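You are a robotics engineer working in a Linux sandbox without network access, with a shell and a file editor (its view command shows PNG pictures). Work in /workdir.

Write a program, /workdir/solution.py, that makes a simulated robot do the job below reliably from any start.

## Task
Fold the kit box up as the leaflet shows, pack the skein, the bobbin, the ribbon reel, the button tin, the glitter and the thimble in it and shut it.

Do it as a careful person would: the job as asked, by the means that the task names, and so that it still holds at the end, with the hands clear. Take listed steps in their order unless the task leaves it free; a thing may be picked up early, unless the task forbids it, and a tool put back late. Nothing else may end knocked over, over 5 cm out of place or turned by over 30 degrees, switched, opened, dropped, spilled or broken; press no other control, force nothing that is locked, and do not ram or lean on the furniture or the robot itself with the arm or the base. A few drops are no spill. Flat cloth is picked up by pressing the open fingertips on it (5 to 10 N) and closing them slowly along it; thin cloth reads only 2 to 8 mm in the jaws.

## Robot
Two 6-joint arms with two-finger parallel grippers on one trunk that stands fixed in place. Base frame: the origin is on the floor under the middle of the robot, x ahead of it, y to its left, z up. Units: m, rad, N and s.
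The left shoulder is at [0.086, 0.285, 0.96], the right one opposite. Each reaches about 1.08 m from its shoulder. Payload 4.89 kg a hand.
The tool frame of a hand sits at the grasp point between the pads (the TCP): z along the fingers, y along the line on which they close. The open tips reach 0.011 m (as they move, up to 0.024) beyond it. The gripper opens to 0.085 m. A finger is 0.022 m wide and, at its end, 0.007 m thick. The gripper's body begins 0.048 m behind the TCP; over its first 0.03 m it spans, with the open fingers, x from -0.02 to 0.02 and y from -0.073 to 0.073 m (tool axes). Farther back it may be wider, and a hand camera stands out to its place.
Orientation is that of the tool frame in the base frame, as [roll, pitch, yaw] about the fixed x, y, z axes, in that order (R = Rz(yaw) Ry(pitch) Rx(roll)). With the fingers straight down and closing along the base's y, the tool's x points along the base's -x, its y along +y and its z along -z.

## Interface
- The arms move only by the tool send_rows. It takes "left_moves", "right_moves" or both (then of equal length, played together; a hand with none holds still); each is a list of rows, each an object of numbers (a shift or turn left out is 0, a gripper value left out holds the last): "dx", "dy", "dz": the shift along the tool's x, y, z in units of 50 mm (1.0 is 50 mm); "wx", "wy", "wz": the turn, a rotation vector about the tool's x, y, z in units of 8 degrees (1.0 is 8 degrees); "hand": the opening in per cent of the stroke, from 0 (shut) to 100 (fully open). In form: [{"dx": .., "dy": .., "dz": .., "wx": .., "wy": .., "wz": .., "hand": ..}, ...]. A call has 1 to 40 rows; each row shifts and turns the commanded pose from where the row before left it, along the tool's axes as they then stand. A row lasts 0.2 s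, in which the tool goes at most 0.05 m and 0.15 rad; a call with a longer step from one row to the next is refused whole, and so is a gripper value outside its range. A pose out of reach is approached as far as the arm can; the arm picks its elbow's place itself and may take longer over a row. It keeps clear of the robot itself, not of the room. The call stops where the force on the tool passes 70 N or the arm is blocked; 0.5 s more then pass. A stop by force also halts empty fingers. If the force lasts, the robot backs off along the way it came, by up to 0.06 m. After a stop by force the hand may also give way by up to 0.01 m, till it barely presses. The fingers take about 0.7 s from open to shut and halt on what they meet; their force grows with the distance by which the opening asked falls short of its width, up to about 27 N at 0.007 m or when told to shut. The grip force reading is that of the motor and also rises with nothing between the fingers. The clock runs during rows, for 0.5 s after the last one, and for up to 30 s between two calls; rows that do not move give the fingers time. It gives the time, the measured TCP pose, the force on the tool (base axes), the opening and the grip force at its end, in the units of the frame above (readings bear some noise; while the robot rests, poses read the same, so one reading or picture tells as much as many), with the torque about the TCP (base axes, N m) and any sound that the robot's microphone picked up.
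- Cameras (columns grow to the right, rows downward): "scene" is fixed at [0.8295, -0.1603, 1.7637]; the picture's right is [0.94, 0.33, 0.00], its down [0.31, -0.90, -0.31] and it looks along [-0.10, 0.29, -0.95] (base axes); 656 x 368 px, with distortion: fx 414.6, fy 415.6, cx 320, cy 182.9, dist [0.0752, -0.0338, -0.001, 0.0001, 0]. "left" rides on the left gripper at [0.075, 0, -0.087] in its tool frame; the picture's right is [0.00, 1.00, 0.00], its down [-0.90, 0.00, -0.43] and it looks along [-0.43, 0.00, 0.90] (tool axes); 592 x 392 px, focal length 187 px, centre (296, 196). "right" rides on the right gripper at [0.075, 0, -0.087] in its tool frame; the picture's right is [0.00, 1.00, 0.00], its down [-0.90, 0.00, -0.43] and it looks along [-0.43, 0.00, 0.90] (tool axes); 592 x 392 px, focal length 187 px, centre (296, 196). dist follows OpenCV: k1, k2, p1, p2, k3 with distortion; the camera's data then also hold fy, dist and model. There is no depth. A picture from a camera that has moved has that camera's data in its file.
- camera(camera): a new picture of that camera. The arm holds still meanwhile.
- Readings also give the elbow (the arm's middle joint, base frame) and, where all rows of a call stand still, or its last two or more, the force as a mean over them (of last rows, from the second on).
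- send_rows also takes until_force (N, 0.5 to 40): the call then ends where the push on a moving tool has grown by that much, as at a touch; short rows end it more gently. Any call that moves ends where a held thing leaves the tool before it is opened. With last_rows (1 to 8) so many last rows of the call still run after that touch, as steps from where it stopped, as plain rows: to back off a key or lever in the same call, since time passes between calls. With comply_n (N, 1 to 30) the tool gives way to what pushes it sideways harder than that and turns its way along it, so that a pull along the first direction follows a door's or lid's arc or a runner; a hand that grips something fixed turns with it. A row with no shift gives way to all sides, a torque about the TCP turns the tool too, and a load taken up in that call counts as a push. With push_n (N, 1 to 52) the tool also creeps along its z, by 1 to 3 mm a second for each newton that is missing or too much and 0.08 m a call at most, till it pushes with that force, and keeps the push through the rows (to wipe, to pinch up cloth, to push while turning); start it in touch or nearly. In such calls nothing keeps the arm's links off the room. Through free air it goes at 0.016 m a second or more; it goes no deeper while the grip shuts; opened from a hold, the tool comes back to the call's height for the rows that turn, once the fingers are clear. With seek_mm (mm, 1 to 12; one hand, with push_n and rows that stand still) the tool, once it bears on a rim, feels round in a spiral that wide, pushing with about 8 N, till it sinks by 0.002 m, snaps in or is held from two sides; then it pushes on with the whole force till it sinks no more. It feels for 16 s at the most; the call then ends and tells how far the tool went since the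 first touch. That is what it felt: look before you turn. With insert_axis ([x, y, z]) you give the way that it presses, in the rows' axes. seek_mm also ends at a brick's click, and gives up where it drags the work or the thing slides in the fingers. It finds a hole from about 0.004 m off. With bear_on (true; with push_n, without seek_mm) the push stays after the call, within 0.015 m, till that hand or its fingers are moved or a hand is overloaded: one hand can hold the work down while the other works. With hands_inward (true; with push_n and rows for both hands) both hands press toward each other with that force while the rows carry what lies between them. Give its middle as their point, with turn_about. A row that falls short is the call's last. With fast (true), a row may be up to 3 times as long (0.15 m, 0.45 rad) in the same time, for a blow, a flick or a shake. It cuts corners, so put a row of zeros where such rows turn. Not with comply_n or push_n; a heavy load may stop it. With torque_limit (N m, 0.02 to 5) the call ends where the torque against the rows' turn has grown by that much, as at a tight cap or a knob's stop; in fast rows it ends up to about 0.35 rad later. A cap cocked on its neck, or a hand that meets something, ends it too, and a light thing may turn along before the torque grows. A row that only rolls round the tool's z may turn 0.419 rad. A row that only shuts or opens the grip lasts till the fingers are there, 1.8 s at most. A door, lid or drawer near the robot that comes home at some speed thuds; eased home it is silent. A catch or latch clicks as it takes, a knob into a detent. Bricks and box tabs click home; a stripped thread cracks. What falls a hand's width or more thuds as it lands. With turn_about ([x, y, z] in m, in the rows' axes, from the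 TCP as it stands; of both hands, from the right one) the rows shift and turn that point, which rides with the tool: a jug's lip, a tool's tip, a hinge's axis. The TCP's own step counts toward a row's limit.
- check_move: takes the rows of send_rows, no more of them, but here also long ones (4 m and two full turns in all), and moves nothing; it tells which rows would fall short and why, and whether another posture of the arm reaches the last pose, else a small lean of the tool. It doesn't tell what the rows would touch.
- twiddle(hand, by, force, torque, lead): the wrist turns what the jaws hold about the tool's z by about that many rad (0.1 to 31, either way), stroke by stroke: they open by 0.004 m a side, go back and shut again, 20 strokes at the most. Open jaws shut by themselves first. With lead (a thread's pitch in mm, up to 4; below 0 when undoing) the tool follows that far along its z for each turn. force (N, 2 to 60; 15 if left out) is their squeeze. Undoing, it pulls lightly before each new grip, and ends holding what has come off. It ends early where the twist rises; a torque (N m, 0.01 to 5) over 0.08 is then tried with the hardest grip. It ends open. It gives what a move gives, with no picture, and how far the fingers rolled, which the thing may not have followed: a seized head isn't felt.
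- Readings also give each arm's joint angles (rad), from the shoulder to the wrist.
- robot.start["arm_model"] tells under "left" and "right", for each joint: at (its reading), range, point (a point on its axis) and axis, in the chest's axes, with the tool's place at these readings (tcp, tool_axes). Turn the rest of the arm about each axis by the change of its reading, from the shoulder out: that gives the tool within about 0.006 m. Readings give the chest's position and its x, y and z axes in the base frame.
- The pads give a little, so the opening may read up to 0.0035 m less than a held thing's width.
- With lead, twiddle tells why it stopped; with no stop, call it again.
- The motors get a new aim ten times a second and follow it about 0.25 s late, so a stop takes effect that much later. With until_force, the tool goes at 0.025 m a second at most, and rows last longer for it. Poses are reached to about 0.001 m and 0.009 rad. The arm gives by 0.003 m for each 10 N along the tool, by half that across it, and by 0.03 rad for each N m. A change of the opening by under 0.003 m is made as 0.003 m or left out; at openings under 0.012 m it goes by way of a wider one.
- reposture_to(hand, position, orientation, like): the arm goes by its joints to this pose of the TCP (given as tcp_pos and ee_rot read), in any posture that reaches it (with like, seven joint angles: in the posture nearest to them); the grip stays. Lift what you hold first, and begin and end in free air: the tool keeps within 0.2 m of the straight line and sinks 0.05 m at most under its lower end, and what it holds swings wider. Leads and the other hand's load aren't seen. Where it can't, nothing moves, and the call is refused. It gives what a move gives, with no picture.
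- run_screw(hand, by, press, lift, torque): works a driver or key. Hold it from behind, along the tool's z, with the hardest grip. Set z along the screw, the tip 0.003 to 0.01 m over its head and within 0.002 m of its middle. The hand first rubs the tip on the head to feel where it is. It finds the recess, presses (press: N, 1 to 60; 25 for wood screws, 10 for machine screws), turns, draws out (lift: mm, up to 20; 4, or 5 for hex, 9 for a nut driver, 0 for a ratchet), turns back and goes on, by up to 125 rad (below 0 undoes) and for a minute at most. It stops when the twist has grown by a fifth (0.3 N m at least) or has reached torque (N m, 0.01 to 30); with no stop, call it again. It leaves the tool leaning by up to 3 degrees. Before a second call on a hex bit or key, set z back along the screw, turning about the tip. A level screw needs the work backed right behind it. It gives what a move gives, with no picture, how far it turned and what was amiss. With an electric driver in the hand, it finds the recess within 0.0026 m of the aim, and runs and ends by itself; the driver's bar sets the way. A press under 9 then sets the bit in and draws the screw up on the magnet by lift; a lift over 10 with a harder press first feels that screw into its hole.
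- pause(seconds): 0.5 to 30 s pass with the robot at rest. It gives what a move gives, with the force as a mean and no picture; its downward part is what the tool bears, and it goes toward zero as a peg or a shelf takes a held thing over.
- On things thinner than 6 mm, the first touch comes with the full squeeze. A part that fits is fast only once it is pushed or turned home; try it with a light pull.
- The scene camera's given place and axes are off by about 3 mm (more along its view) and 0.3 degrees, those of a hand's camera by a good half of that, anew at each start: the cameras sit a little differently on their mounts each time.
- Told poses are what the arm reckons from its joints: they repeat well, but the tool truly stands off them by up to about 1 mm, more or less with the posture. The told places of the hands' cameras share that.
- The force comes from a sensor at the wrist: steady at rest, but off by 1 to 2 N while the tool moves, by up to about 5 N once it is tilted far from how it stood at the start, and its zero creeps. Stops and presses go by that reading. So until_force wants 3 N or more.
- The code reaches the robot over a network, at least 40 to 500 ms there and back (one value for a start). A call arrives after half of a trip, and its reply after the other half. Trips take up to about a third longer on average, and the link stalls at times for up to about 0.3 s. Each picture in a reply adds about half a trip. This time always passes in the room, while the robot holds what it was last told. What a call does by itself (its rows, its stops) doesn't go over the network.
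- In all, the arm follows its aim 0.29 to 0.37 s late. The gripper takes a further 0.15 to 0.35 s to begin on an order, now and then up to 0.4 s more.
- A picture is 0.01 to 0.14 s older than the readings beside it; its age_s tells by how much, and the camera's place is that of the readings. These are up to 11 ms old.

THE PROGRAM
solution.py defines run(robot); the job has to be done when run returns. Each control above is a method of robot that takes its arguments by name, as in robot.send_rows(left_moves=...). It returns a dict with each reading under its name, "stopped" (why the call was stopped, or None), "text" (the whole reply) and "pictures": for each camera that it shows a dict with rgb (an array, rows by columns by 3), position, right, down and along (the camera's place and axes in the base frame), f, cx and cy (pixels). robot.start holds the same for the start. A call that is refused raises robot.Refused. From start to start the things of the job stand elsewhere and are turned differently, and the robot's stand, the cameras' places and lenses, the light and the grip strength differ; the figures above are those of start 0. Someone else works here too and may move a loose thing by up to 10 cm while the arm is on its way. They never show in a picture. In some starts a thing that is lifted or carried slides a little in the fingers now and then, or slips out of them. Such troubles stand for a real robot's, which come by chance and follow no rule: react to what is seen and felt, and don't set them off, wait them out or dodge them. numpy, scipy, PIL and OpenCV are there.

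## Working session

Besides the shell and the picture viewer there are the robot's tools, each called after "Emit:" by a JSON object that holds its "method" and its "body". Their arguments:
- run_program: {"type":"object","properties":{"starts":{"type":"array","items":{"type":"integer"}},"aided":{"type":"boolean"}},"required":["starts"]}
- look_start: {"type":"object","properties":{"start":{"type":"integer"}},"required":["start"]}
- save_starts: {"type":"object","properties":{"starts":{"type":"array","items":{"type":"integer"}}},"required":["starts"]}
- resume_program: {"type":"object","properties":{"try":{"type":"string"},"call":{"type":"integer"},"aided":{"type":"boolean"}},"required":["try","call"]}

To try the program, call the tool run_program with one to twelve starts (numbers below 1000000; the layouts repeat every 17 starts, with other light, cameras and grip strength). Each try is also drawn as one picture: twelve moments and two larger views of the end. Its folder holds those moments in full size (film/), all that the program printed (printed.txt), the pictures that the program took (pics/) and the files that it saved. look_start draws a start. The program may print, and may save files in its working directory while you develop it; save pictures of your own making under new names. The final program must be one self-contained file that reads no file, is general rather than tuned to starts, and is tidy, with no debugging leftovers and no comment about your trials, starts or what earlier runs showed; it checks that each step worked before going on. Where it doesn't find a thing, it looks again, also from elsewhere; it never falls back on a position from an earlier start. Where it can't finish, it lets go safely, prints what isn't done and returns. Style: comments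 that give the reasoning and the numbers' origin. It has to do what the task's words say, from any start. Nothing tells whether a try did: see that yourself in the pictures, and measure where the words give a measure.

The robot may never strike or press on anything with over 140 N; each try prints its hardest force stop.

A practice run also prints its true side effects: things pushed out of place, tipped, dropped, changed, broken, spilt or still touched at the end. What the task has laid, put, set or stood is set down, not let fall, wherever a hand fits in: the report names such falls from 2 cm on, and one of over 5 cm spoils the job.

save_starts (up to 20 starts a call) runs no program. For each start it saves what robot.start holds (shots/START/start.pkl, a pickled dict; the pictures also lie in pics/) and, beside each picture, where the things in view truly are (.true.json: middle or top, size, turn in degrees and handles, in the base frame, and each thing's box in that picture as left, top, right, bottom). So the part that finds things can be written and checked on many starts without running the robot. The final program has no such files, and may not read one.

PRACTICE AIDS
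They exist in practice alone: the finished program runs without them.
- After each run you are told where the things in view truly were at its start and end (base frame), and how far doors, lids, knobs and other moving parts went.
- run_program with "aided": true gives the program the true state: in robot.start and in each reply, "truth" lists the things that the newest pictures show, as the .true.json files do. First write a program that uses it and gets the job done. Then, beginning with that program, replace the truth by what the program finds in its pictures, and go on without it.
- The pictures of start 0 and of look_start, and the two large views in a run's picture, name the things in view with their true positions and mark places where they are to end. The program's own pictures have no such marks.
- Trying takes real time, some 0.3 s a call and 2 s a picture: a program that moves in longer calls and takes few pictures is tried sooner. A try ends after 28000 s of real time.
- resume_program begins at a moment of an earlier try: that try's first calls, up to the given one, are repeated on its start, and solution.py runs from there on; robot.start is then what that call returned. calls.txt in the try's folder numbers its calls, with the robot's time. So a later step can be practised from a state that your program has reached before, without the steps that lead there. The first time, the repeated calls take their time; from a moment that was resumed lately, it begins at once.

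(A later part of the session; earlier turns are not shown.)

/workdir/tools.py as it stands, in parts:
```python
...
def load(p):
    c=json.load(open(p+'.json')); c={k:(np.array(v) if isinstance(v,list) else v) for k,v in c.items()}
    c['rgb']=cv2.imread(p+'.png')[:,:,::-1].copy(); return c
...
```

```bash
cd /workdir; cat src/k_steps.py src/l_shut.py src/m_job.py; cat build.py d_log.py d_x.py dev.py
```

```text
# ---------------------------------------------------------------------------------------------
# The ways of doing each fold
# ---------------------------------------------------------------------------------------------

def plan_bend(job, name, more=0):
    """The pin stands nearly in line with the push, or the blank would turn about it."""
    _, crease, out, _ = PANELS[name]
    kind, along = name.split()[-1], np.cross(UP, out)
    depths = {'side': (126, 150, 100), 'wing': (109, 135, 87), 'flap': (96, 130, 170, 250)}[kind]
    spots = [(abs(off) / 40 + i / 5, *(crease - depth * out + off * along)[:2])
             for i, depth in enumerate(depths) for off in (-25, 0, 25)]
    variants = [(abs(off) / 40 + abs(lean) / 3, (side, name, off, camera, lean, more))
                for side in OTHER for off in (0, -20, 20) for camera in (0, 180) for lean in (0, -8, 8)]
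    shapes = [job.box.bent({name: angle}) for angle in (45, 90, 135, 165)]
    return job.plan(bend, variants, pins(job, spots), shapes)


def plan_ear(job, name, more=0):
    end, hand = np.sign(PANELS[name][1][:2])
    spots = [(abs(u + 30) / 100 + abs(v + 20) / 100, end * u, hand * v)
             for u in (-70, -30, 10) for v in (-50, -20, 10)]
    variants = [(abs(cos(camera)), (side, name, camera, more))
                for side in OTHER for camera in range(0, 360, 45)]
    shapes = [job.box.bent({name: angle}) for angle in (-40, 45, 90, 135, 165)]
    return job.plan(bend_ear, variants, pins(job, spots), shapes)


def plan_two(job, first, second, stands, shapes):
    """A step that one hand begins while the other pins the box, and that both finish."""
    ways = [job.plan(second, [(0, (side, hand))]) for side in OTHER for hand in HANDED]
    return job.plan(first, [way[:2] for way in ways if way], stands, shapes)


def plan_front(job, name, more=0):
    spots = [(abs(u + 35) / 100, u, v) for u in (-35, -70, -120) for v in (-35, 0, 35)]
    shapes = [job.box.bent({'front wall': 90, 'wall top': 90})]
    return plan_two(job, raise_front, roll, pins(job, spots), shapes)


def plan_back(job, name, more=0):
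    spots = [(0, u, v) for u in (0, 30) for v in (-35, 0, 35)]
    variants = [(abs(slant - 40) / 20, (side, hand, camera, slant)) for side in OTHER
                for hand in HANDED for camera in (0, 180) for slant in (25, 40, 55)]
    shapes = [job.box.bent({'back wall': angle}) for angle in (45, 75, 95)]
    return job.plan(raise_back, variants, pins(job, spots), shapes)


def plan_shut(job, name, more=0):
    # The pin bears on the outer half of the front wall's top, clear of the flap.
    stands = []
    for hand, toward, lean in itertools.product(HANDED, (75, 55, 30, 0), (30, 45)):
        axes = tool(hand * toward, hand * toward, lean)
        edge = vec(87, hand * 35, 54.5)
        stands.append(Stand(0, job.box.pose(edge, axes, TIP + PAD_X * U), 18))
    shapes = [job.box.bent({'back wall': 90, 'lid': 49})]
    return plan_two(job, lower_lid, tuck, lambda side: stands, shapes)


def plan_drag(job, goal):
    variants = [(abs(along) / 60 + abs(lean) / 20, (side, goal, hand, along, camera, lean))
                for hand in HANDED if abs(job.box.angle[f'{HANDED[hand]} side'] - 90) < 25
                for side in OTHER for along in (-30, 0, 30) for camera in (0, 180)
                for lean in (0, -20, 20)]
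    shapes = [job.box.moved(pose) for pose in between(job.box.frame, goal, 4)]
    return job.plan(drag, variants, job.parking, shapes)


# The folds in the leaflet's order: how each is planned, and the angles that it leaves.  Bending a
# side far over leaves its ears bent outward.
FOLDS = {f'{hand} side': (plan_bend, {f'{hand} side': 90, f'{hand} front ear': -40,
                                      f'{hand} back ear': -40}) for hand in (RIGHT, LEFT)}
FOLDS.update({f'{hand} {end} ear': (plan_ear, {f'{hand} {end} ear': 90})
              for end in ('front', 'back') for hand in (RIGHT, LEFT)})
FOLDS.update({
    'front wall': (plan_front, {'front wall': 90, 'wall top': 88, 'inner wall': 92}),
    'right wing': (plan_bend, {'right wing': 90}),
    'left wing': (plan_bend, {'left wing': 90}),
    'flap': (plan_bend, {'flap': 70}),
    'back wall': (plan_back, {'back wall': 32, 'lid': 0}),
    'lid': (plan_shut, {'back wall': 90, 'lid': 90, 'flap': 90})})


# ---------------------------------------------------------------------------------------------
# Where the box is best worked on
# ---------------------------------------------------------------------------------------------

def forecast(job, pose, names):
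    """The cost of these folds with the box at a pose; infinite if one cannot be done there."""
    trial, total = job.twin(), 0
    trial.room.box = job.box.moved(pose)
    states = {}
    for name in names:
        states[name], trial.room.box = trial.box, trial.box.bent(FOLDS[name][1])
    # The late folds are the most demanding, so they are asked first.
    for name in reversed(names):
        trial.room.box = states[name]
        way = FOLDS[name][0](trial, name)
        if way is None:
            return np.inf
        total += max(way[0] - 4, 0)     # up to 4 is what any fold may cost in a good place
    return total


def free_places(job):
    """Level frames to which the box can be slid without sweeping anything or leaving the table."""
    box, room = job.box, job.room
    rim = np.vstack([carry(pose, np.insert(EDGES[name][0][::4], 2, 0, axis=1))
                     for name, pose in box.moved(np.eye(4)).panel_frames().items()
                     if name != 'wall top' and name != 'floor'])
    solids = room.fixed_solids() + [thing.solid() for thing in room.things.values() if not thing.packed]
    # What the pin bears on has to lie on the table: the floor, and the lid while it is flat.
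    borne = [(u, v, 0) for u in ((-280, 65) if box.angle['back wall'] < 15 else (-65, 65))
             for v in (-70, 70)]

    def gaps(poses):
        points = rim @ poses[:, :3, :3].transpose(0, 2, 1) + poses[:, None, :3, 3]
        return np.array([solid.distance(points).min() for solid in solids])

    need = np.minimum(gaps(box.frame[None]) - 3, 15)
    for x, y, yaw in itertools.product(range(460, 760, 30), range(-200, 360, 25), range(-60, 61, 10)):
        pose = level(vec(x, y, room.top), yaw)
        far, angle = apart(box.frame, pose)
        if far < 260 and carry(invert(room.table) @ pose, borne)[:, :2].min() > 5:
            way = between(box.frame, pose, math.ceil((far + 6 * angle) / 20) + 1)
            yield pose, lambda way=way: (gaps(way[-1:]) > need).all() and (gaps(way) > need).all()


def best_move(job, names, spots):
    """A planned drag to where these folds go well, or None if it is best to stay.  `spots` are
    (x, y, yaw) around which the arms have room for them."""
    def scaled(x, y, yaw):
        return vec(x / 50, y / 90, yaw / 20)

    best = (forecast(job, job.box.frame, names) - 2, None)
    if best[0] <= 0:
        return None
    places = list(free_places(job))
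    points = np.array([scaled(*pose[:2, 3], azimuth(pose[:3, 0])) for pose, _ in places]).reshape(-1, 3)
    rank = np.min([norm(points - scaled(*spot)) for spot in spots], axis=0)
    rank += 0.3 * norm(points - scaled(*job.box.origin[:2], job.box.yaw))
    budget = 40
    while budget > 0 and best[0] > 1 and rank.min(initial=np.inf) < np.inf:
        i = rank.argmin()
        rank[i], (pose, is_free) = np.inf, places[i]
        if is_free():
            cost = forecast(job, pose, names)
            way = plan_drag(job, pose) if cost < best[0] else None
            best = (cost, way) if way else best
            # Try somewhere else next, and not for long once there is a place that will do.
            rank += 1.5 * np.exp(-norm(points - points[i]) ** 2)
            budget -= 1 if best[0] == np.inf else 4
    return best[1]


# ---------------------------------------------------------------------------------------------
# Shutting the lid
# ---------------------------------------------------------------------------------------------

LID_CREASE = vec(-HALF_U, 0, 53)    # once the back wall stands


def lower_lid(job, side, hand):
    """Push the back wall up from behind, and the lid over.  The hand works left (`hand` 1) or
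    right (-1) of the middle and leans that way."""
    hands, v = job.hands, hand * 50 * V

    def at(point, lean=0):
        return job.box.pose(point, tool(hand * 90, hand * 90, lean), TIP + hand * 7 * V)

    hands.travel({side: (at(vec(-310, 0, 220) + v), 0)})
    track = [at(vec(-310, 0, 75) + v)]
    track += [at(swung(vec(-HALF_U, 0, CARD / 2) + v, -U, 216, angle) - 22 * UP)
              for angle in span(30, 90, 6)]
    for slope in (84, 76, 66, 56, 48, 41):
        lean = (90 - slope) * 0.4
        track.append(at(swung(LID_CREASE + v, U, 140, slope, 1.5 + PAD_X * sin(lean)), lean))
    hands.go(side, *track, step=20, touch=True, shapes=())


def tuck(job, side, hand):
    """Take the lid over with the other hand, fold the flap in behind the front wall and press the
    lid down, while the first hand stands behind the box."""
    hands, other, how = job.hands, OTHER[side], dict(touch=True, shapes=(), close=True)
    crease = LID_CREASE - hand * 25 * V

    def holding(slope, off=vec(0, 0, 0)):
        point = swung(LID_CREASE + hand * 50 * V, U, 140, slope, 1.5 + PAD_X * sin(22))
        return job.box.pose(point + off, tool(hand * 90, hand * 90, 22), TIP + hand * 7 * V)

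    def straddling(slope, lower, rise=0):
        # One open finger lies on the lid, 42 from its corner, and the other at `lower`.
        upper = swung(crease, U, LID - 42, slope, 1.5)
        opening, slant = norm(lower - upper), math.degrees(math.atan2(*(upper - lower)[[2, 0]] * (1, -1)))
        return job.box.pose((upper + lower) / 2 + rise * UP, tool(-hand * 90, 0, slant),
                            reach(opening) * UP), opening

    def on_flap(slope, angle, rise=0, depth=23):
        corner = swung(crease, U, LID, slope)
        return straddling(slope, swung(corner, U, depth, slope - angle, 1.5), rise)

    def behind(u, z):
        return job.box.pose(vec(u, crease[1], z), tool(180, 180, 15), reach(70) * UP), 70

    flap = job.box.angle['flap']
    hands.travel({side: (holding(41), 0), other: on_flap(28, flap, 75)}, touch=True, shapes=())
    hands.go(side, holding(35), holding(29), step=8, **how)
    hands.go(other, on_flap(28, flap, 25), on_flap(28, flap, 10), on_flap(28, flap),
             on_flap(25, flap + 3), on_flap(22, flap + 7), **how)
    hands.go(side, holding(29, vec(-10, hand * 10, 25)),
             job.box.pose(vec(-60, hand * 80, 130), tool(hand * 135, hand * 120, 15)),
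             behind(-125, 90), **how)
    hands.go(side, behind(-112, 38), behind(-97, 38), step=10, **how)
    hands.go(other, *[on_flap(*way) for way in ((20, 84), (19, 92), (18, 98), (18, 104), (15, 104),
                                                (12, 104), (9, 104, 0, 20))], **how)
    hands.go(other, *[straddling(slope, vec(u, crease[1], z))
                      for slope, u, z in ((6, 84, 60), (3, 90, 59), (0, 94, 58), (-1.5, 94, 57))], **how)
    hands.wait(5)
    hands.nudge(other, 10 * UP, step=3, **how)
    hands.nudge(other, 60 * UP, **how)
    hands.go(side, behind(-122, 38), behind(-142, 100), step=10, **how)


# ---------------------------------------------------------------------------------------------
# The job
# ---------------------------------------------------------------------------------------------

def retreat(job):
    """After trouble: let go of the card, and lift both hands clear of it."""
    hands = job.hands
    for side in sorted(OTHER, key=lambda side: -hands.pose[side][2, 3]):
        try:
            hands.pose[side] = hands.measured(side)
            if 1.5 < hands.width(side) < 12:
                hands.grip(side, 30)
            rise = job.room.top + 125 - carry(hands.pose[side], TIP)[2]
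            if rise > 0:
                hands.nudge(side, rise * UP, step=15)
        except Trouble as trouble:
            print(f'Could not lift the {side} hand: {trouble}')


def prepare(job, plan):
    """Plan a step and bring the hands to its start; again if the box proves to be elsewhere."""
    for _ in range(4):
        way, planned = plan(), job.box.frame
        if way is None:
            raise NoWay('the arms have no way to do it')
        job.begin(way)
        look(job)
        far, angle = apart(planned, job.box.frame)
        if far < 6 and angle < 2:
            job.begin(way)
            return way
    raise Trouble('the box does not stay put')


def fold(job, name, more):
    """One try at a fold, with the other hand pinning the box."""
    hands = job.hands
    _, arguments, _, stand = prepare(job, lambda: FOLDS[name][0](job, name, more))
    pinning = OTHER[arguments[0]]
    hands.go(pinning, shifted(stand.pose, 6 * UP))
    hands.nudge(pinning, -(4 + stand.force / hands.STIFFNESS) * UP, step=9)
    hands.press(pinning, -UP, stand.force, 8)
    first, second = SCRIPTS[FOLDS[name][0]]
    first(job, *arguments)
    hands.go(pinning, shifted(stand.pose, 4 * UP), stand.above, step=20)
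    if second:
        second(job, *arguments)


SCRIPTS = {plan_bend: (bend, None), plan_ear: (bend_ear, None), plan_front: (raise_front, roll),
           plan_back: (raise_back, None), plan_shut: (lower_lid, tuck)}


def make_room(job, names, spots):
    """Slide the box to where these folds can be done, unless they can be done where it is."""
    way = best_move(job, names, spots)
    if way is not None:
        goal = way[1][1]
        way = prepare(job, lambda: plan_drag(job, goal))
        drag(job, *way[1])
        look(job)


import glob,sys
src=''.join(open(f).read() for f in sorted(glob.glob('/workdir/src/*.py')))
open('/workdir/core.py','w').write(src.rstrip()+'\n')
if len(sys.argv)>1:
    extra=''.join(open(f).read() for f in sys.argv[1:] if f!='final')
    open('/workdir/solution.py','w').write(src.rstrip()+'\n'+extra)


# ---- development harness (not part of the final program) ----
import pickle,traceback,base64,builtins,time
np.set_printoptions(suppress=True,precision=1,linewidth=200)
REC=[]; NCALL=[0]; JOB=[None]; STATES={}; TRUTH={}
def log(*a):
    with open('log.txt','a') as f: builtins.print(*a,file=f)
_call=RealHands.call
def _logged(self,control,**kw):
    r=_call(self,control,**kw); NCALL[0]+=1
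    if control=='camera':
        tt=r.get('truth') or []; tt=tt.get('things',tt) if isinstance(tt,dict) else tt
        TRUTH.clear(); TRUTH.update({t['name']:t for t in tt})
        REC.append(dict({k:v for k,v in {**self.reply,**r}.items() if k not in('arm_model','pictures')},n=NCALL[0],box=box_state(self.room.box),mounts=copy.deepcopy(JOB[0].mounts),
            pictures={c:{k:v for k,v in s.items() if k!='rgb'} for c,s in r['pictures'].items()}))
        log(NCALL[0],'  pic',kw['camera'],true_line(self.room.box))
    else:
        ex=[l[:170] for l in r['text'].split('\n') if l and not l.startswith(('left','right','chest','time_s')) and 'as much as was asked' not in l]
        out=[]
        for s in OTHER:
            if s+'_moves' in kw or norm(self.force(s))>3:
                p=carry(self.measured(s),TIP); f=self.force(s); b=self.room.box
                if b is not None: p=carry(invert(b.frame),p); f=f@b.frame[:3,:3]
                out.append(f"{s[0].upper() if s+'_moves' in kw else s[0]}{p.round(1)} F{f.round(0)} w{self.width(s):.0f}")
        log(NCALL[0],'t%.0f'%r['time_s'],' '.join(out),('STOP '+str(r['stopped'])) if r['stopped'] else '',ex or '')
    return r
RealHands.call=_logged
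def box_state(b): return None if b is None else (b.origin.copy(),b.yaw,dict(b.angle))
TNAME={'right side':'left side','left side':'right side','right front ear':'left front ear','left front ear':'right front ear','right back ear':'left back ear','left back ear':'right back ear','right wing':'left lid wing','left wing':'right lid wing','flap':'lid flap'}
def short(n): return ''.join(w[0] for w in n.split()) if ' ' in n else n
def true_line(b):
    if not TRUTH or b is None: return ''
    out=[]
    if 'kit box' in TRUTH:
        t=TRUTH['kit box']; out.append(f"true@{carry(invert(b.frame),1000*vec(*t['centre']))[:2]} {wrap(t['yaw']-90-b.yaw):.1f} tilt{t['tilt']}")
    for n in PANELS:
        t=TRUTH.get('kit box '+TNAME.get(n,n))
        if t and 'now' in t and abs(t['now'])>1: out.append(f"{short(n)}={t['now']:.0f}")
    return ' '.join(out)
def mark(name):
    j=JOB[0]; log('=====',name,'call',NCALL[0])
    st={k:v for k,v in j.__dict__.items() if k not in('hands','room')}
    room=dict(j.room.__dict__); room['box']=box_state(j.room.box); room['things']={n:dict(t.__dict__) for n,t in j.room.things.items()}
    STATES[name]=dict(n=NCALL[0],job=copy.deepcopy(st),room=copy.deepcopy(room),pose=dict(j.hands.pose),opening=dict(j.hands.opening),zero=dict(j.hands.zero))
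    pickle.dump(STATES,open('states.pkl','wb')); pickle.dump(REC,open('rec.pkl','wb'))
def restore(robot,st):
    extra='left_tcp_pos' not in robot.start
    class R:
        Refused=robot.Refused
        start=robot.pause(seconds=0.5) if extra else robot.start
        def __getattr__(s,k): return getattr(robot,k)
    j=Job(R()); JOB[0]=j; j.__dict__.update(st['job']); j.room.__dict__.update(st['room']); NCALL[0]=st['n']+extra
    o,y,a=st['room']['box']; j.room.box=Box(o,y); j.room.box.angle=a
    j.room.things={}
    for n,d in st['room']['things'].items(): t=Thing.__new__(Thing); t.__dict__.update(d); j.room.things[n]=t
    j.hands.pose,j.hands.opening,j.hands.zero=st['pose'],st['opening'],st['zero']
    return j
def guarded(f):
    def run(robot):
        try: f(robot)
        except Exception:
            log(traceback.format_exc()); builtins.print(traceback.format_exc()[-500:])
        pickle.dump(REC,open('rec.pkl','wb'))
    return run

NAMES=list(SIZES)
def est_line(b):
    return f"est@{b.origin.round(1)} {b.yaw:.1f} "+' '.join(f"{short(n)}={a:.0f}" for n,a in b.angle.items() if abs(a)>1)
_locate=locate
def locate(box,pictures,changed=()):
    b,sure=_locate(box,pictures,changed)
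    log('    locate',len(pictures),sure,[f'{x:.0f}/{y}' for x,y in [edge_tally(b,pictures,n) for n in [PANELS,*([n] for n in changed)]]],est_line(b),'|',true_line(b))
    return b,sure
_begin=Job.begin
def begin(self,way):
    log('    begin %.1f'%way[0],[a if not isinstance(a,np.ndarray) else '' for a in way[1]],'least %.0f'%way[2].least,(carry(invert(self.box.frame),carry(way[3].pose,TIP)).round(),(way[3].pose[:3,2]@self.box.frame[:3,:3]).round(2).tolist()) if way[3] and way[3].force else '')
    _begin(self,way)
Job.begin=begin
def true_things(job):
    for n in NAMES:
        if n in TRUTH: job.room.things[n]=Thing(n,(*1000*vec(*TRUTH[n]['centre'][:2]),job.room.top),TRUTH[n]['yaw'])
@guarded
def run(robot):
    job=Job(robot); JOB[0]=job; room=job.room
    survey(job); log('top',room.top,job.mounts,est_line(job.box))
    for p in ((640,180,0),(790,200,0)):
        job.view(carry(room.table,p),260); true_things(job)
    mark('survey'); A=list(FOLDS)
    for name in A[:11]:
        if name=='left side': make_room(job,A[1:7],[(600,100,0)]); mark('moved1')
        if name=='right wing': make_room(job,A[7:11],[(670,100,10),(660,250,-35)]); mark('moved2')
        fold(job,name,0)
        job.box.angle.update(FOLDS[name][1])
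        look(job,list(FOLDS[name][1]))
        mark(name)
from core import *
import core,json,pickle,glob,time,lay
np.set_printoptions(suppress=True,precision=2,linewidth=200)
def mounts0(): return {c:np.zeros(6) for c in (LEFT,RIGHT,'scene')}
def pose_of(d,h): return frame(np.array(d[h+'_tcp_pos'])*1000,Rotation.from_euler('xyz',d[h+'_ee_rot']).as_matrix())
def arms_of(d): return [Posture(h,pose_of(d,h)).spheres(min(85,d[h+'_width']*1000)) for h in (LEFT,RIGHT)]
def start_pics(i):
    d=pickle.load(open(f'/workdir/shots/{i}/start.pkl','rb')); m=mounts0()
    return [Picture(s,c,arms_of(d),m) for c,s in d['pictures'].items()]
def shot(prefix):
    c=json.load(open(prefix+'.json')); c['rgb']=cv2.imread(prefix+'.png')[:,:,::-1].copy(); return c
def draw(pic,box=None,k=2,mask=True):
    im=np.clip(pic.rgb,0,255).astype(np.uint8)[:,:,::-1].copy()
    if mask: im[pic.clear<0.5,0]=np.clip(im[pic.clear<0.5,0].astype(int)+70,0,255)
    im=cv2.resize(im,None,fx=k,fy=k,interpolation=cv2.INTER_CUBIC)
    if box is not None:
        n,pl,px,nr=visible_edges(box,pic,PANELS); m=red_steps(pic,px,nr,2)
        for p,mm in zip(px,m):
            cv2.circle(im,tuple(np.round(((p+0.5)*k-0.5)*8).astype(int).tolist()),8,(0,255,0) if abs(mm)<1 else (0,255,255) if abs(mm)<3 else (255,0,255),-1,cv2.LINE_AA,3)
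    return im
def sheet(ims,cols,path='/workdir/tmp/a.png'):
    H=max(i.shape[0] for i in ims); W=max(i.shape[1] for i in ims); out=np.zeros((H*-(-len(ims)//cols),W*cols,3),np.uint8)
    for k,i in enumerate(ims): out[H*(k//cols):H*(k//cols)+i.shape[0],W*(k%cols):W*(k%cols)+i.shape[1]]=i
    cv2.imwrite(path,out)
```

```bash
cd /workdir; ls runs | tail -8; ls runs/036_start11; sed -n '/===== left back ear/,$p' runs/036_start11/log.txt | cut -c1-230 | head -70; cat mont.py
```

```text
033_start0
033_start7
033_start9
034_start0
035_start0
036_start0
036_start11
036_start5
calls.txt
film
film.png
log.txt
pics
printed.txt
rec.pkl
solution.py
states.pkl
===== left back ear call 135
    begin 3.1 ['left', -1] least 68 (array([-120.,  -35.,    8.]), [0.25, 0.43, -0.87])
136 t243 L[209.3   8.2  79.9] F[ 0. -0.  0.] w0  
137 t245 R[-119.5  -34.8   78.4] F[-0.  0.  1.] w0  
138   pic left true@[ 0.3 -0.8] 0.4 tilt0 rbe=92 lbe=93
139   pic right true@[ 0.3 -0.8] 0.4 tilt0 rbe=92 lbe=93
    locate 2 True ['293/402'] est@[552.1 370.2 739.7] 10.5 rs=87 rfe=92 rbe=92 ls=90 lfe=94 lbe=92 | true@[ 0.6 -1.3] 0.5 tilt0 rbe=92 lbe=93
    begin 3.1 ['left', -1] least 68 (array([-120.,  -36.,    8.]), [0.25, 0.43, -0.87])
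140 t246 R[-119.5  -35.9   14.8] F[-1. -1.  0.] w0  
141 t248 R[-119.1  -35.5    8.3] F[-2. -3. 17.] w0  
142 t249 R[-119.2  -35.5    8.1] F[-4. -4. 25.] w0  
143 t249 R[-119.2  -35.5    8.2] F[-5. -5. 28.] w0  
144 t250 L[209.2   8.2  80.4] F[ 0. -0. -0.] w0 r[-119.2  -35.5    8.2] F[-5. -5. 28.] w0  
145 t252 L[208.8   8.8   6. ] F[-0. -0.  1.] w0 r[-119.2  -35.5    8.2] F[-5. -5. 28.] w0  
146 t254 L[202.1  10.9   1.3] F[23.  3.  0.] w0 r[-121.6  -35.6    8.1] F[-10.  -5.  30.] w0  
147 t254 L[202.1  10.7   0.7] F[15.  4.  0.] w0 r[-121.7  -35.6    8.1] F[-11.  -5.  30.] w0  
148 t258 L[179.4  10.4  44.6] F[9. 4. 8.] w0 r[-121.7  -35.5    8.1] F[-10.  -5.  29.] w0  
149 t259 L[205.6   8.8  28.6] F[-1. -0.  0.] w0 r[-121.4  -35.5    8.1] F[-10.  -4.  29.] w0  
150 t264 L[55.3  8.8 63.3] F[ 2. -1.  4.] w0 r[-121.1  -35.3    8.2] F[-9. -4. 29.] w0  
151 t266 L[36.   8.8 55.1] F[ 2. -1.  2.] w0 r[-121.   -35.3    8.2] F[-8. -5. 29.] w0  
152 t267 l[36.7  9.1 54.2] F[ 2. -2.  2.] w0 R[-119.5  -36.2   78. ] F[-0. -0. -0.] w0  
153 t268 l[36.7  9.1 54.2] F[ 2. -2.  2.] w0  
154 t270 L[38.   7.9 53.6] F[ 1. -0.  2.] w0  
155 t274 R[ 97.3 -85.3  97.4] F[ 1. -0. -0.] w0  
156 t275 R[97.6 -6.9 72.6] F[ 0. -2.  1.] w0  
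157 t278 l[36.4  8.2 52.2] F[-3.  3. -6.] w0 R[92.1 -8.2 56.2] F[ 4. -6. 30.] w0  
158 t280 L[49.8 -1.5  8.7] F[-5.  0.  3.] w0 r[91.4 -8.  54.4] F[-0. -6. 27.] w0  
159 t284 L[67.9 -4.3 13.3] F[-22.  -3.  16.] w0 R[91.1 -9.3 56. ] F[16. -2. 28.] w0  
160 t286 l[68.3 -4.5 12.1] F[-20.  -2.  13.] w0 R[85.4 -7.  55.5] F[ 9. -7. 25.] w0  
161 t288 L[45.9 -3.7 10.6] F[ 1. -2. -2.] w0 R[86.6 -7.  55.4] F[-3. -9. 28.] w0  
162 t290 R[ 92.3 -83.6 113. ] F[ 0.  0. -1.] w0  
163 t291 L[36.1 -3.4 73.3] F[ 1. -2. -2.] w0  
164   pic left true@[5.5 2.9] -1.5 tilt0 rs=90 rfe=89 rbe=92 ls=90 lfe=89 fw=52 wt=52 iw=50
165   pic right true@[5.5 2.9] -1.5 tilt0 rs=90 rfe=89 rbe=92 ls=90 lfe=89 fw=52 wt=52 iw=50
    locate 2 False ['200/288', '6/21', '0/0', '35/54'] est@[556.2 375.1 739.7] 9.1 rs=89 rfe=92 rbe=92 ls=92 lfe=94 lbe=93 fw=21 wt=91 iw=136 | true@[ 0.6 -1.2] -0.1 tilt0 rs=90 rfe=89 rbe=92 ls=90 lfe=89 fw=52 wt=52 iw=50
    begin 0.2 ['left', ''] least 85 
166 t295 L[103.1  28.  171.3] F[-2.  0. -2.] w85  
167 t296   
168 t298 L[103.1  28.  173.7] F[-2.  0. -3.] w85  
169   pic left true@[5.5 2.9] -1.5 tilt0 rs=90 rfe=89 rbe=92 ls=90 lfe=89 fw=52 wt=52 iw=50
    locate 3 False ['281/474', '5/40', '0/0', '35/94'] est@[556.4 375.1 739.7] 9.2 rs=89 rfe=92 rbe=92 ls=91 lfe=94 lbe=92 fw=16 wt=89 iw=135 | true@[ 0.4 -1.2] -0.2 tilt0 rs=90 rfe=89 rbe=92 ls=90 lfe=89 fw=52 wt=52 iw=50
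170   pic scene true@[5.5 2.9] -1.5 tilt0 rs=90 rfe=89 rbe=92 ls=90 lfe=89 lbe=93 fw=52 iw=50
    begin 0.6 ['left', ''] least 85 
171 t300 L[108.7  -0.6 203.3] F[-0. -0.  0.] w85  
172   pic left true@[5.5 2.9] -1.5 tilt0 rs=90 rfe=89 rbe=92 ls=90 lfe=89 lbe=93 fw=52 iw=50
    locate 5 False ['616/858', '12/64', '0/0', '37/89'] est@[556.8 375.2 739.7] 9.2 rs=89 rfe=92 rbe=92 ls=91 lfe=94 lbe=92 fw=29 wt=93 iw=130 | true@[ 0.  -1.2] -0.2 tilt0 rs=90 rfe=89 rbe=92 ls=90 lfe=89 lbe=93 fw=52 iw=50
    locate 5 False ['616/858', '12/64', '0/0', '37/89'] est@[556.8 375.2 739.7] 9.2 rs=89 rfe=92 rbe=92 ls=91 lfe=94 lbe=92 fw=29 wt=93 iw=130 | true@[ 0.  -1.2] -0.2 tilt0 rs=90 rfe=89 rbe=92 ls=90 lfe=89 lbe=93 fw=52 iw=50
    begin 0.1 ['left', ''] least 85 
173 t306 L[ 92.5  29.6 233.4] F[ 1.  0. -0.] w85  
174 t307   
175 t308 L[ 92.9  30.8 232.4] F[ 1.  0. -0.] w85  
176   pic left true@[5.5 2.9] -1.5 tilt0 rs=90 rfe=89 rbe=92 ls=90 lfe=89 lbe=93 fw=52 iw=50
    locate 6 False ['752/1053', '12/81', '0/0', '38/91'] est@[556.8 375.1 739.7] 9.3 rs=89 rfe=92 rbe=92 ls=91 lfe=94 lbe=92 fw=30 wt=92 iw=130 | true@[ 0.  -1.1] -0.3 tilt0 rs=90 rfe=89 rbe=92 ls=90 lfe=89 lbe=93 fw=52 iw=50
    locate 6 False ['748/1048', '12/82', '0/0', '35/86'] est@[556.8 375.1 739.7] 9.3 rs=89 rfe=92 rbe=92 ls=91 lfe=94 lbe=92 fw=27 wt=93 iw=130 | true@[ 0.1 -1.1] -0.3 tilt0 rs=90 rfe=89 rbe=92 ls=90 lfe=89 lbe=93 fw=52 iw=50
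    begin 0.4 ['left', ''] least 85 
177 t316 L[ 62.2 -39.  263.4] F[-0. -0.  0.] w85  
178 t318   
179 t319 L[ 63.  -40.  262.2] F[0. 0. 1.] w85  
180   pic left true@[5.5 2.9] -1.5 tilt0 rs=90 rfe=89 rbe=92 ls=90 lfe=89 fw=52 wt=52 iw=50
    locate 7 False ['998/1367', '10/81', '0/0', '60/116'] est@[557.  375.  739.7] 9.3 rs=89 rfe=92 rbe=92 ls=91 lfe=94 lbe=92 fw=37 wt=87 iw=114 | true@[-0.2 -1. ] -0.3 tilt0 rs=90 rfe=89 rbe=92 ls=90 lfe=89 fw=52 wt=52 iw=50
    locate 7 False ['997/1367', '10/81', '0/0', '60/116'] est@[557.  375.  739.7] 9.3 rs=89 rfe=92 rbe=92 ls=91 lfe=94 lbe=92 fw=37 wt=87 iw=114 | true@[-0.2 -1. ] -0.3 tilt0 rs=90 rfe=89 rbe=92 ls=90 lfe=89 fw=52 wt=52 iw=50
    begin 0.1 ['left', ''] least 85 
181 t325 L[ 89.4 -26.2 292.4] F[-1. -0. -0.] w85  
182   pic left true@[5.5 2.9] -1.5 tilt0 rs=90 rfe=89 rbe=92 ls=90 lfe=89 lbe=93 fw=52 iw=50
Traceback (most recent call last):
  File "solution.py", line 1847, in run
    try: f(robot)
         ~^^^^^^^
  File "solution.py", line 1881, in run
    look(job,list(FOLDS[name][1]))
import sys,glob,cv2,numpy as np
# mont.py run cols scale names...
run=glob.glob(f'/workdir/runs/{sys.argv[1]}*')[0]; cols=int(sys.argv[2]); sc=float(sys.argv[3])
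fs=sorted(glob.glob(run+'/pics/*.png'))
fs=[f for f in fs if '/000_' not in f]
sel=sys.argv[4:]
if sel and sel[0].startswith('last'): fs=fs[-int(sel[0][4:]):]
elif sel and ':' in sel[0]: a,b=sel[0].split(':'); fs=fs[int(a or 0):(int(b) if b else None)]
elif sel: fs=[fs[int(i)] for i in sel]
ims=[]
for f in fs:
    im=cv2.imread(f); c=np.zeros((392,656 if any('scene' in g for g in fs) else 592,3),np.uint8); c[:im.shape[0],:im.shape[1]]=im
    c=cv2.resize(c,None,fx=sc,fy=sc,interpolation=cv2.INTER_CUBIC if sc>1 else cv2.INTER_AREA)
    cv2.putText(c,f.split('/')[-1][:-4],(4,16),0,0.55,(0,255,255),1); ims.append(c)
while len(ims)%cols: ims.append(ims[0]*0)
cv2.imwrite('/workdir/tmp/a.png',np.vstack([np.hstack(ims[i:i+cols]) for i in range(0,len(ims),cols)]))
```

View /workdir/start0/pics/000_scene.png

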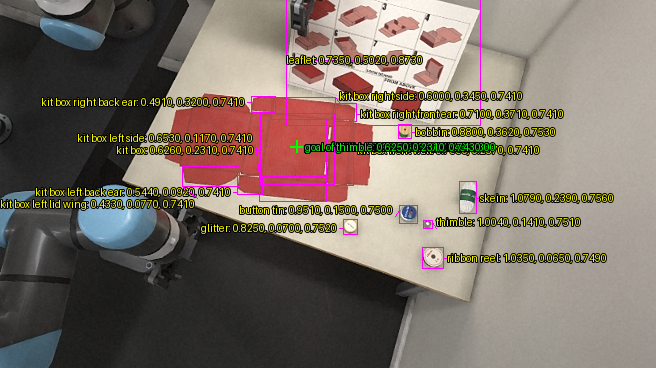

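```bash
cd /workdir; for s in 0 5; do sed -n '/===== left back ear/,$p' runs/036_start$s/log.txt | cut -c1-200 | sed -n '16,34p'; echo; done; ls runs/036_start11/pics | tail -14; grep -n "wall top\|inner wall\|front wall\|tab\|slot" runs/036_start11/printed.txt | head; python3 - <<'E'
import json
t=json.load(open('/workdir/shots/0/pics/000_scene.true.json'))
t=t.get('things',t) if isinstance(t,dict) else t
for x in t:
    if 'front' in x['name'] or 'wall' in x['name'] or x['name']=='kit box' or 'skein' in x['name']: print(x)
E
```

```text
169 t288 L[209.8   7.9  80.8] F[ 1. -0. -0.] w0 r[-120.4  -35.2    6.4] F[-5. -3. 27.] w0  
170 t289 L[209.4   7.6   6.5] F[-1. -0.  0.] w0 r[-120.4  -35.2    6.4] F[-5. -3. 27.] w0  
171 t291 L[202.7  10.8   1.4] F[20.  2. -0.] w0 r[-121.7  -35.1    6.5] F[-10.  -2.  29.] w0  
172 t292 L[202.6  10.8   1.4] F[18.  3.  0.] w0 r[-121.7  -35.2    6.5] F[-10.  -2.  29.] w0  
173 t295 L[177.8   9.6  44. ] F[7. 2. 6.] w0 r[-121.8  -35.2    6.5] F[-9. -2. 28.] w0  
174 t297 L[206.5   8.3  29.4] F[-1. -0.  0.] w0 r[-121.7  -35.2    6.5] F[-10.  -2.  28.] w0  
175 t302 L[56.5  8.  64.2] F[ 2. -0.  4.] w0 r[-121.5  -35.     6.5] F[-9. -1. 28.] w0  
176 t304 L[36.6  8.1 55.6] F[-1.  1.  3.] w0 r[-121.4  -35.1    6.5] F[-8. -2. 28.] w0  
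177 t305 R[-120.2  -35.7   76.6] F[ 0.  0. -1.] w0  
178 t306   
179 t307 L[38.  8. 54.] F[-1. -1.  3.] w0  
180 t312 R[ 96.8 -86.4  97.2] F[0. 0. 0.] w0  
181 t314 R[97.2 -7.6 72.8] F[ 0. -2.  0.] w0  
182 t316 l[36.6  8.9 52.7] F[-5.  5. -5.] w0 R[92.4 -8.  58.7] F[ 6. -3. 41.] w0  
183 t318 L[51.  -1.1  8.9] F[-5.  4.  3.] w0 r[91.4 -7.5 54. ] F[ 2. -1. 34.] w0  
184 t322 L[69.  -4.5  9.7] F[-20.   3.   9.] w0 R[90.2 -7.5 53.7] F[14.  2. 32.] w0  
185 t325 l[69.3 -4.9  8.5] F[-16.   1.   6.] w0 R[85.3 -4.4 54.8] F[10.  2. 32.] w0  ['heard: click, click']
186 t326 L[45.5 -3.6 11.4] F[ 1.  1. -3.] w0 R[85.8 -4.5 54.4] F[-1. -1. 32.] w0  
187 t328 R[ 91.9 -85.1 113.2] F[ 0.  0. -1.] w0  

153 t316 l[-119.1   36.     5.9] F[-7. -0. 30.] w0 R[210.6  -7.6   5.1] F[1. 0. 0.] w0  
154 t318 l[-119.3   35.9    5.9] F[-8.  0. 31.] w0 R[203.8  -8.6   0.4] F[18. -0.  2.] w0  
155 t322 l[-119.5   35.9    5.9] F[-8.  1. 31.] w0 R[179.1  -9.1  43.4] F[10. -2.  9.] w0  
156 t323 l[-119.6   35.9    5.9] F[-7.  0. 31.] w0 R[207.5  -7.9  28. ] F[0. 0. 0.] w0  
157 t329 l[-119.5   36.     5.9] F[-7.  0. 31.] w0 R[57.5 -7.6 63.3] F[3. 0. 4.] w0  
158 t331 l[-119.5   36.     5.9] F[-7.  0. 30.] w0 R[38.4 -7.4 54.6] F[ 1. -1.  3.] w0  
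159 t333 L[-119.8   36.1   76.3] F[0. 0. 0.] w0  
160 t335   
161 t336 R[37.5 -7.3 53.3] F[ 1. -1.  3.] w0  
162 t343 L[96.8 86.1 96. ] F[-0.  1.  0.] w0  
163 t344   
164 t346 L[97.5 86.3 97.4] F[-1.  1.  0.] w0  
165 t347 L[97.9  7.  72.4] F[1. 1. 0.] w0  
166 t350 L[92.4  8.5 53.8] F[ 5.  3. 33.] w0 r[36.7 -8.8 52. ] F[-4. -3. -6.] w0  
167 t353 l[92.8  8.2 52.5] F[ 3.  3. 30.] w0 R[50.9  1.8  8.9] F[-5. -2.  1.] w0  
168 t357 L[90.2  9.  52.8] F[13.  2. 29.] w0 R[69.   5.3  8.9] F[-17.  -0.   6.] w0  ['heard: click, click']
169 t360 L[84.9  6.3 53.9] F[ 9.  1. 28.] w0 r[70.5  5.5  8.5] F[-12.   1.   5.] w0  
170 t361 L[87.1  6.2 53.6] F[-2.  3. 31.] w0 R[45.3  3.8 10.5] F[-0.  0. -2.] w0  
171 t363 L[ 92.5  84.6 113.1] F[1. 0. 0.] w0  

196_right.json
196_right.png
200_left.json
200_left.png
201_scene.json
201_scene.png
203_left.json
203_left.png
207_left.json
207_left.png
212_left.json
212_left.png
214_left.json
214_left.png
{'name': 'kit box', 'centre': [0.626, 0.231, 0.741], 'size': [0.183, 0.173, 0.003], 'yaw': 103.0, 'tilt': 0, 'foot_top_z': [0.74, 0.743], 'box': [260, 113, 334, 184]}
{'name': 'skein', 'centre': [1.079, 0.239, 0.756], 'size': [0.081, 0.035, 0.032], 'yaw': -86.0, 'tilt': 0, 'foot_top_z': [0.74, 0.772], 'box': [459, 181, 476, 213]}
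{'name': 'kit box right front ear', 'centre': [0.71, 0.371, 0.741], 'handles': [[0.733, 0.372, 0.741]], 'moves': 'turns', 'axis': [0.23, -0.97, 0.0], 'pivot': [0.681, 0.365, 0.741], 'now': -0.0, 'shut_open': [90.0, 0.0], 'box': [333, 103, 356, 121]}
{'name': 'kit box front wall', 'centre': [0.736, 0.257, 0.741], 'moves': 'turns', 'axis': [0.23, -0.97, 0.0], 'pivot': [0.711, 0.251, 0.741], 'now': -0.0, 'shut_open': [90.0, 0.0], 'box': [326, 119, 353, 185]}
```

```bash
cd /workdir; python3 mont.py 036_start11 2 1.5 -7 -6 -5 -1
```

```text
(no output)
```

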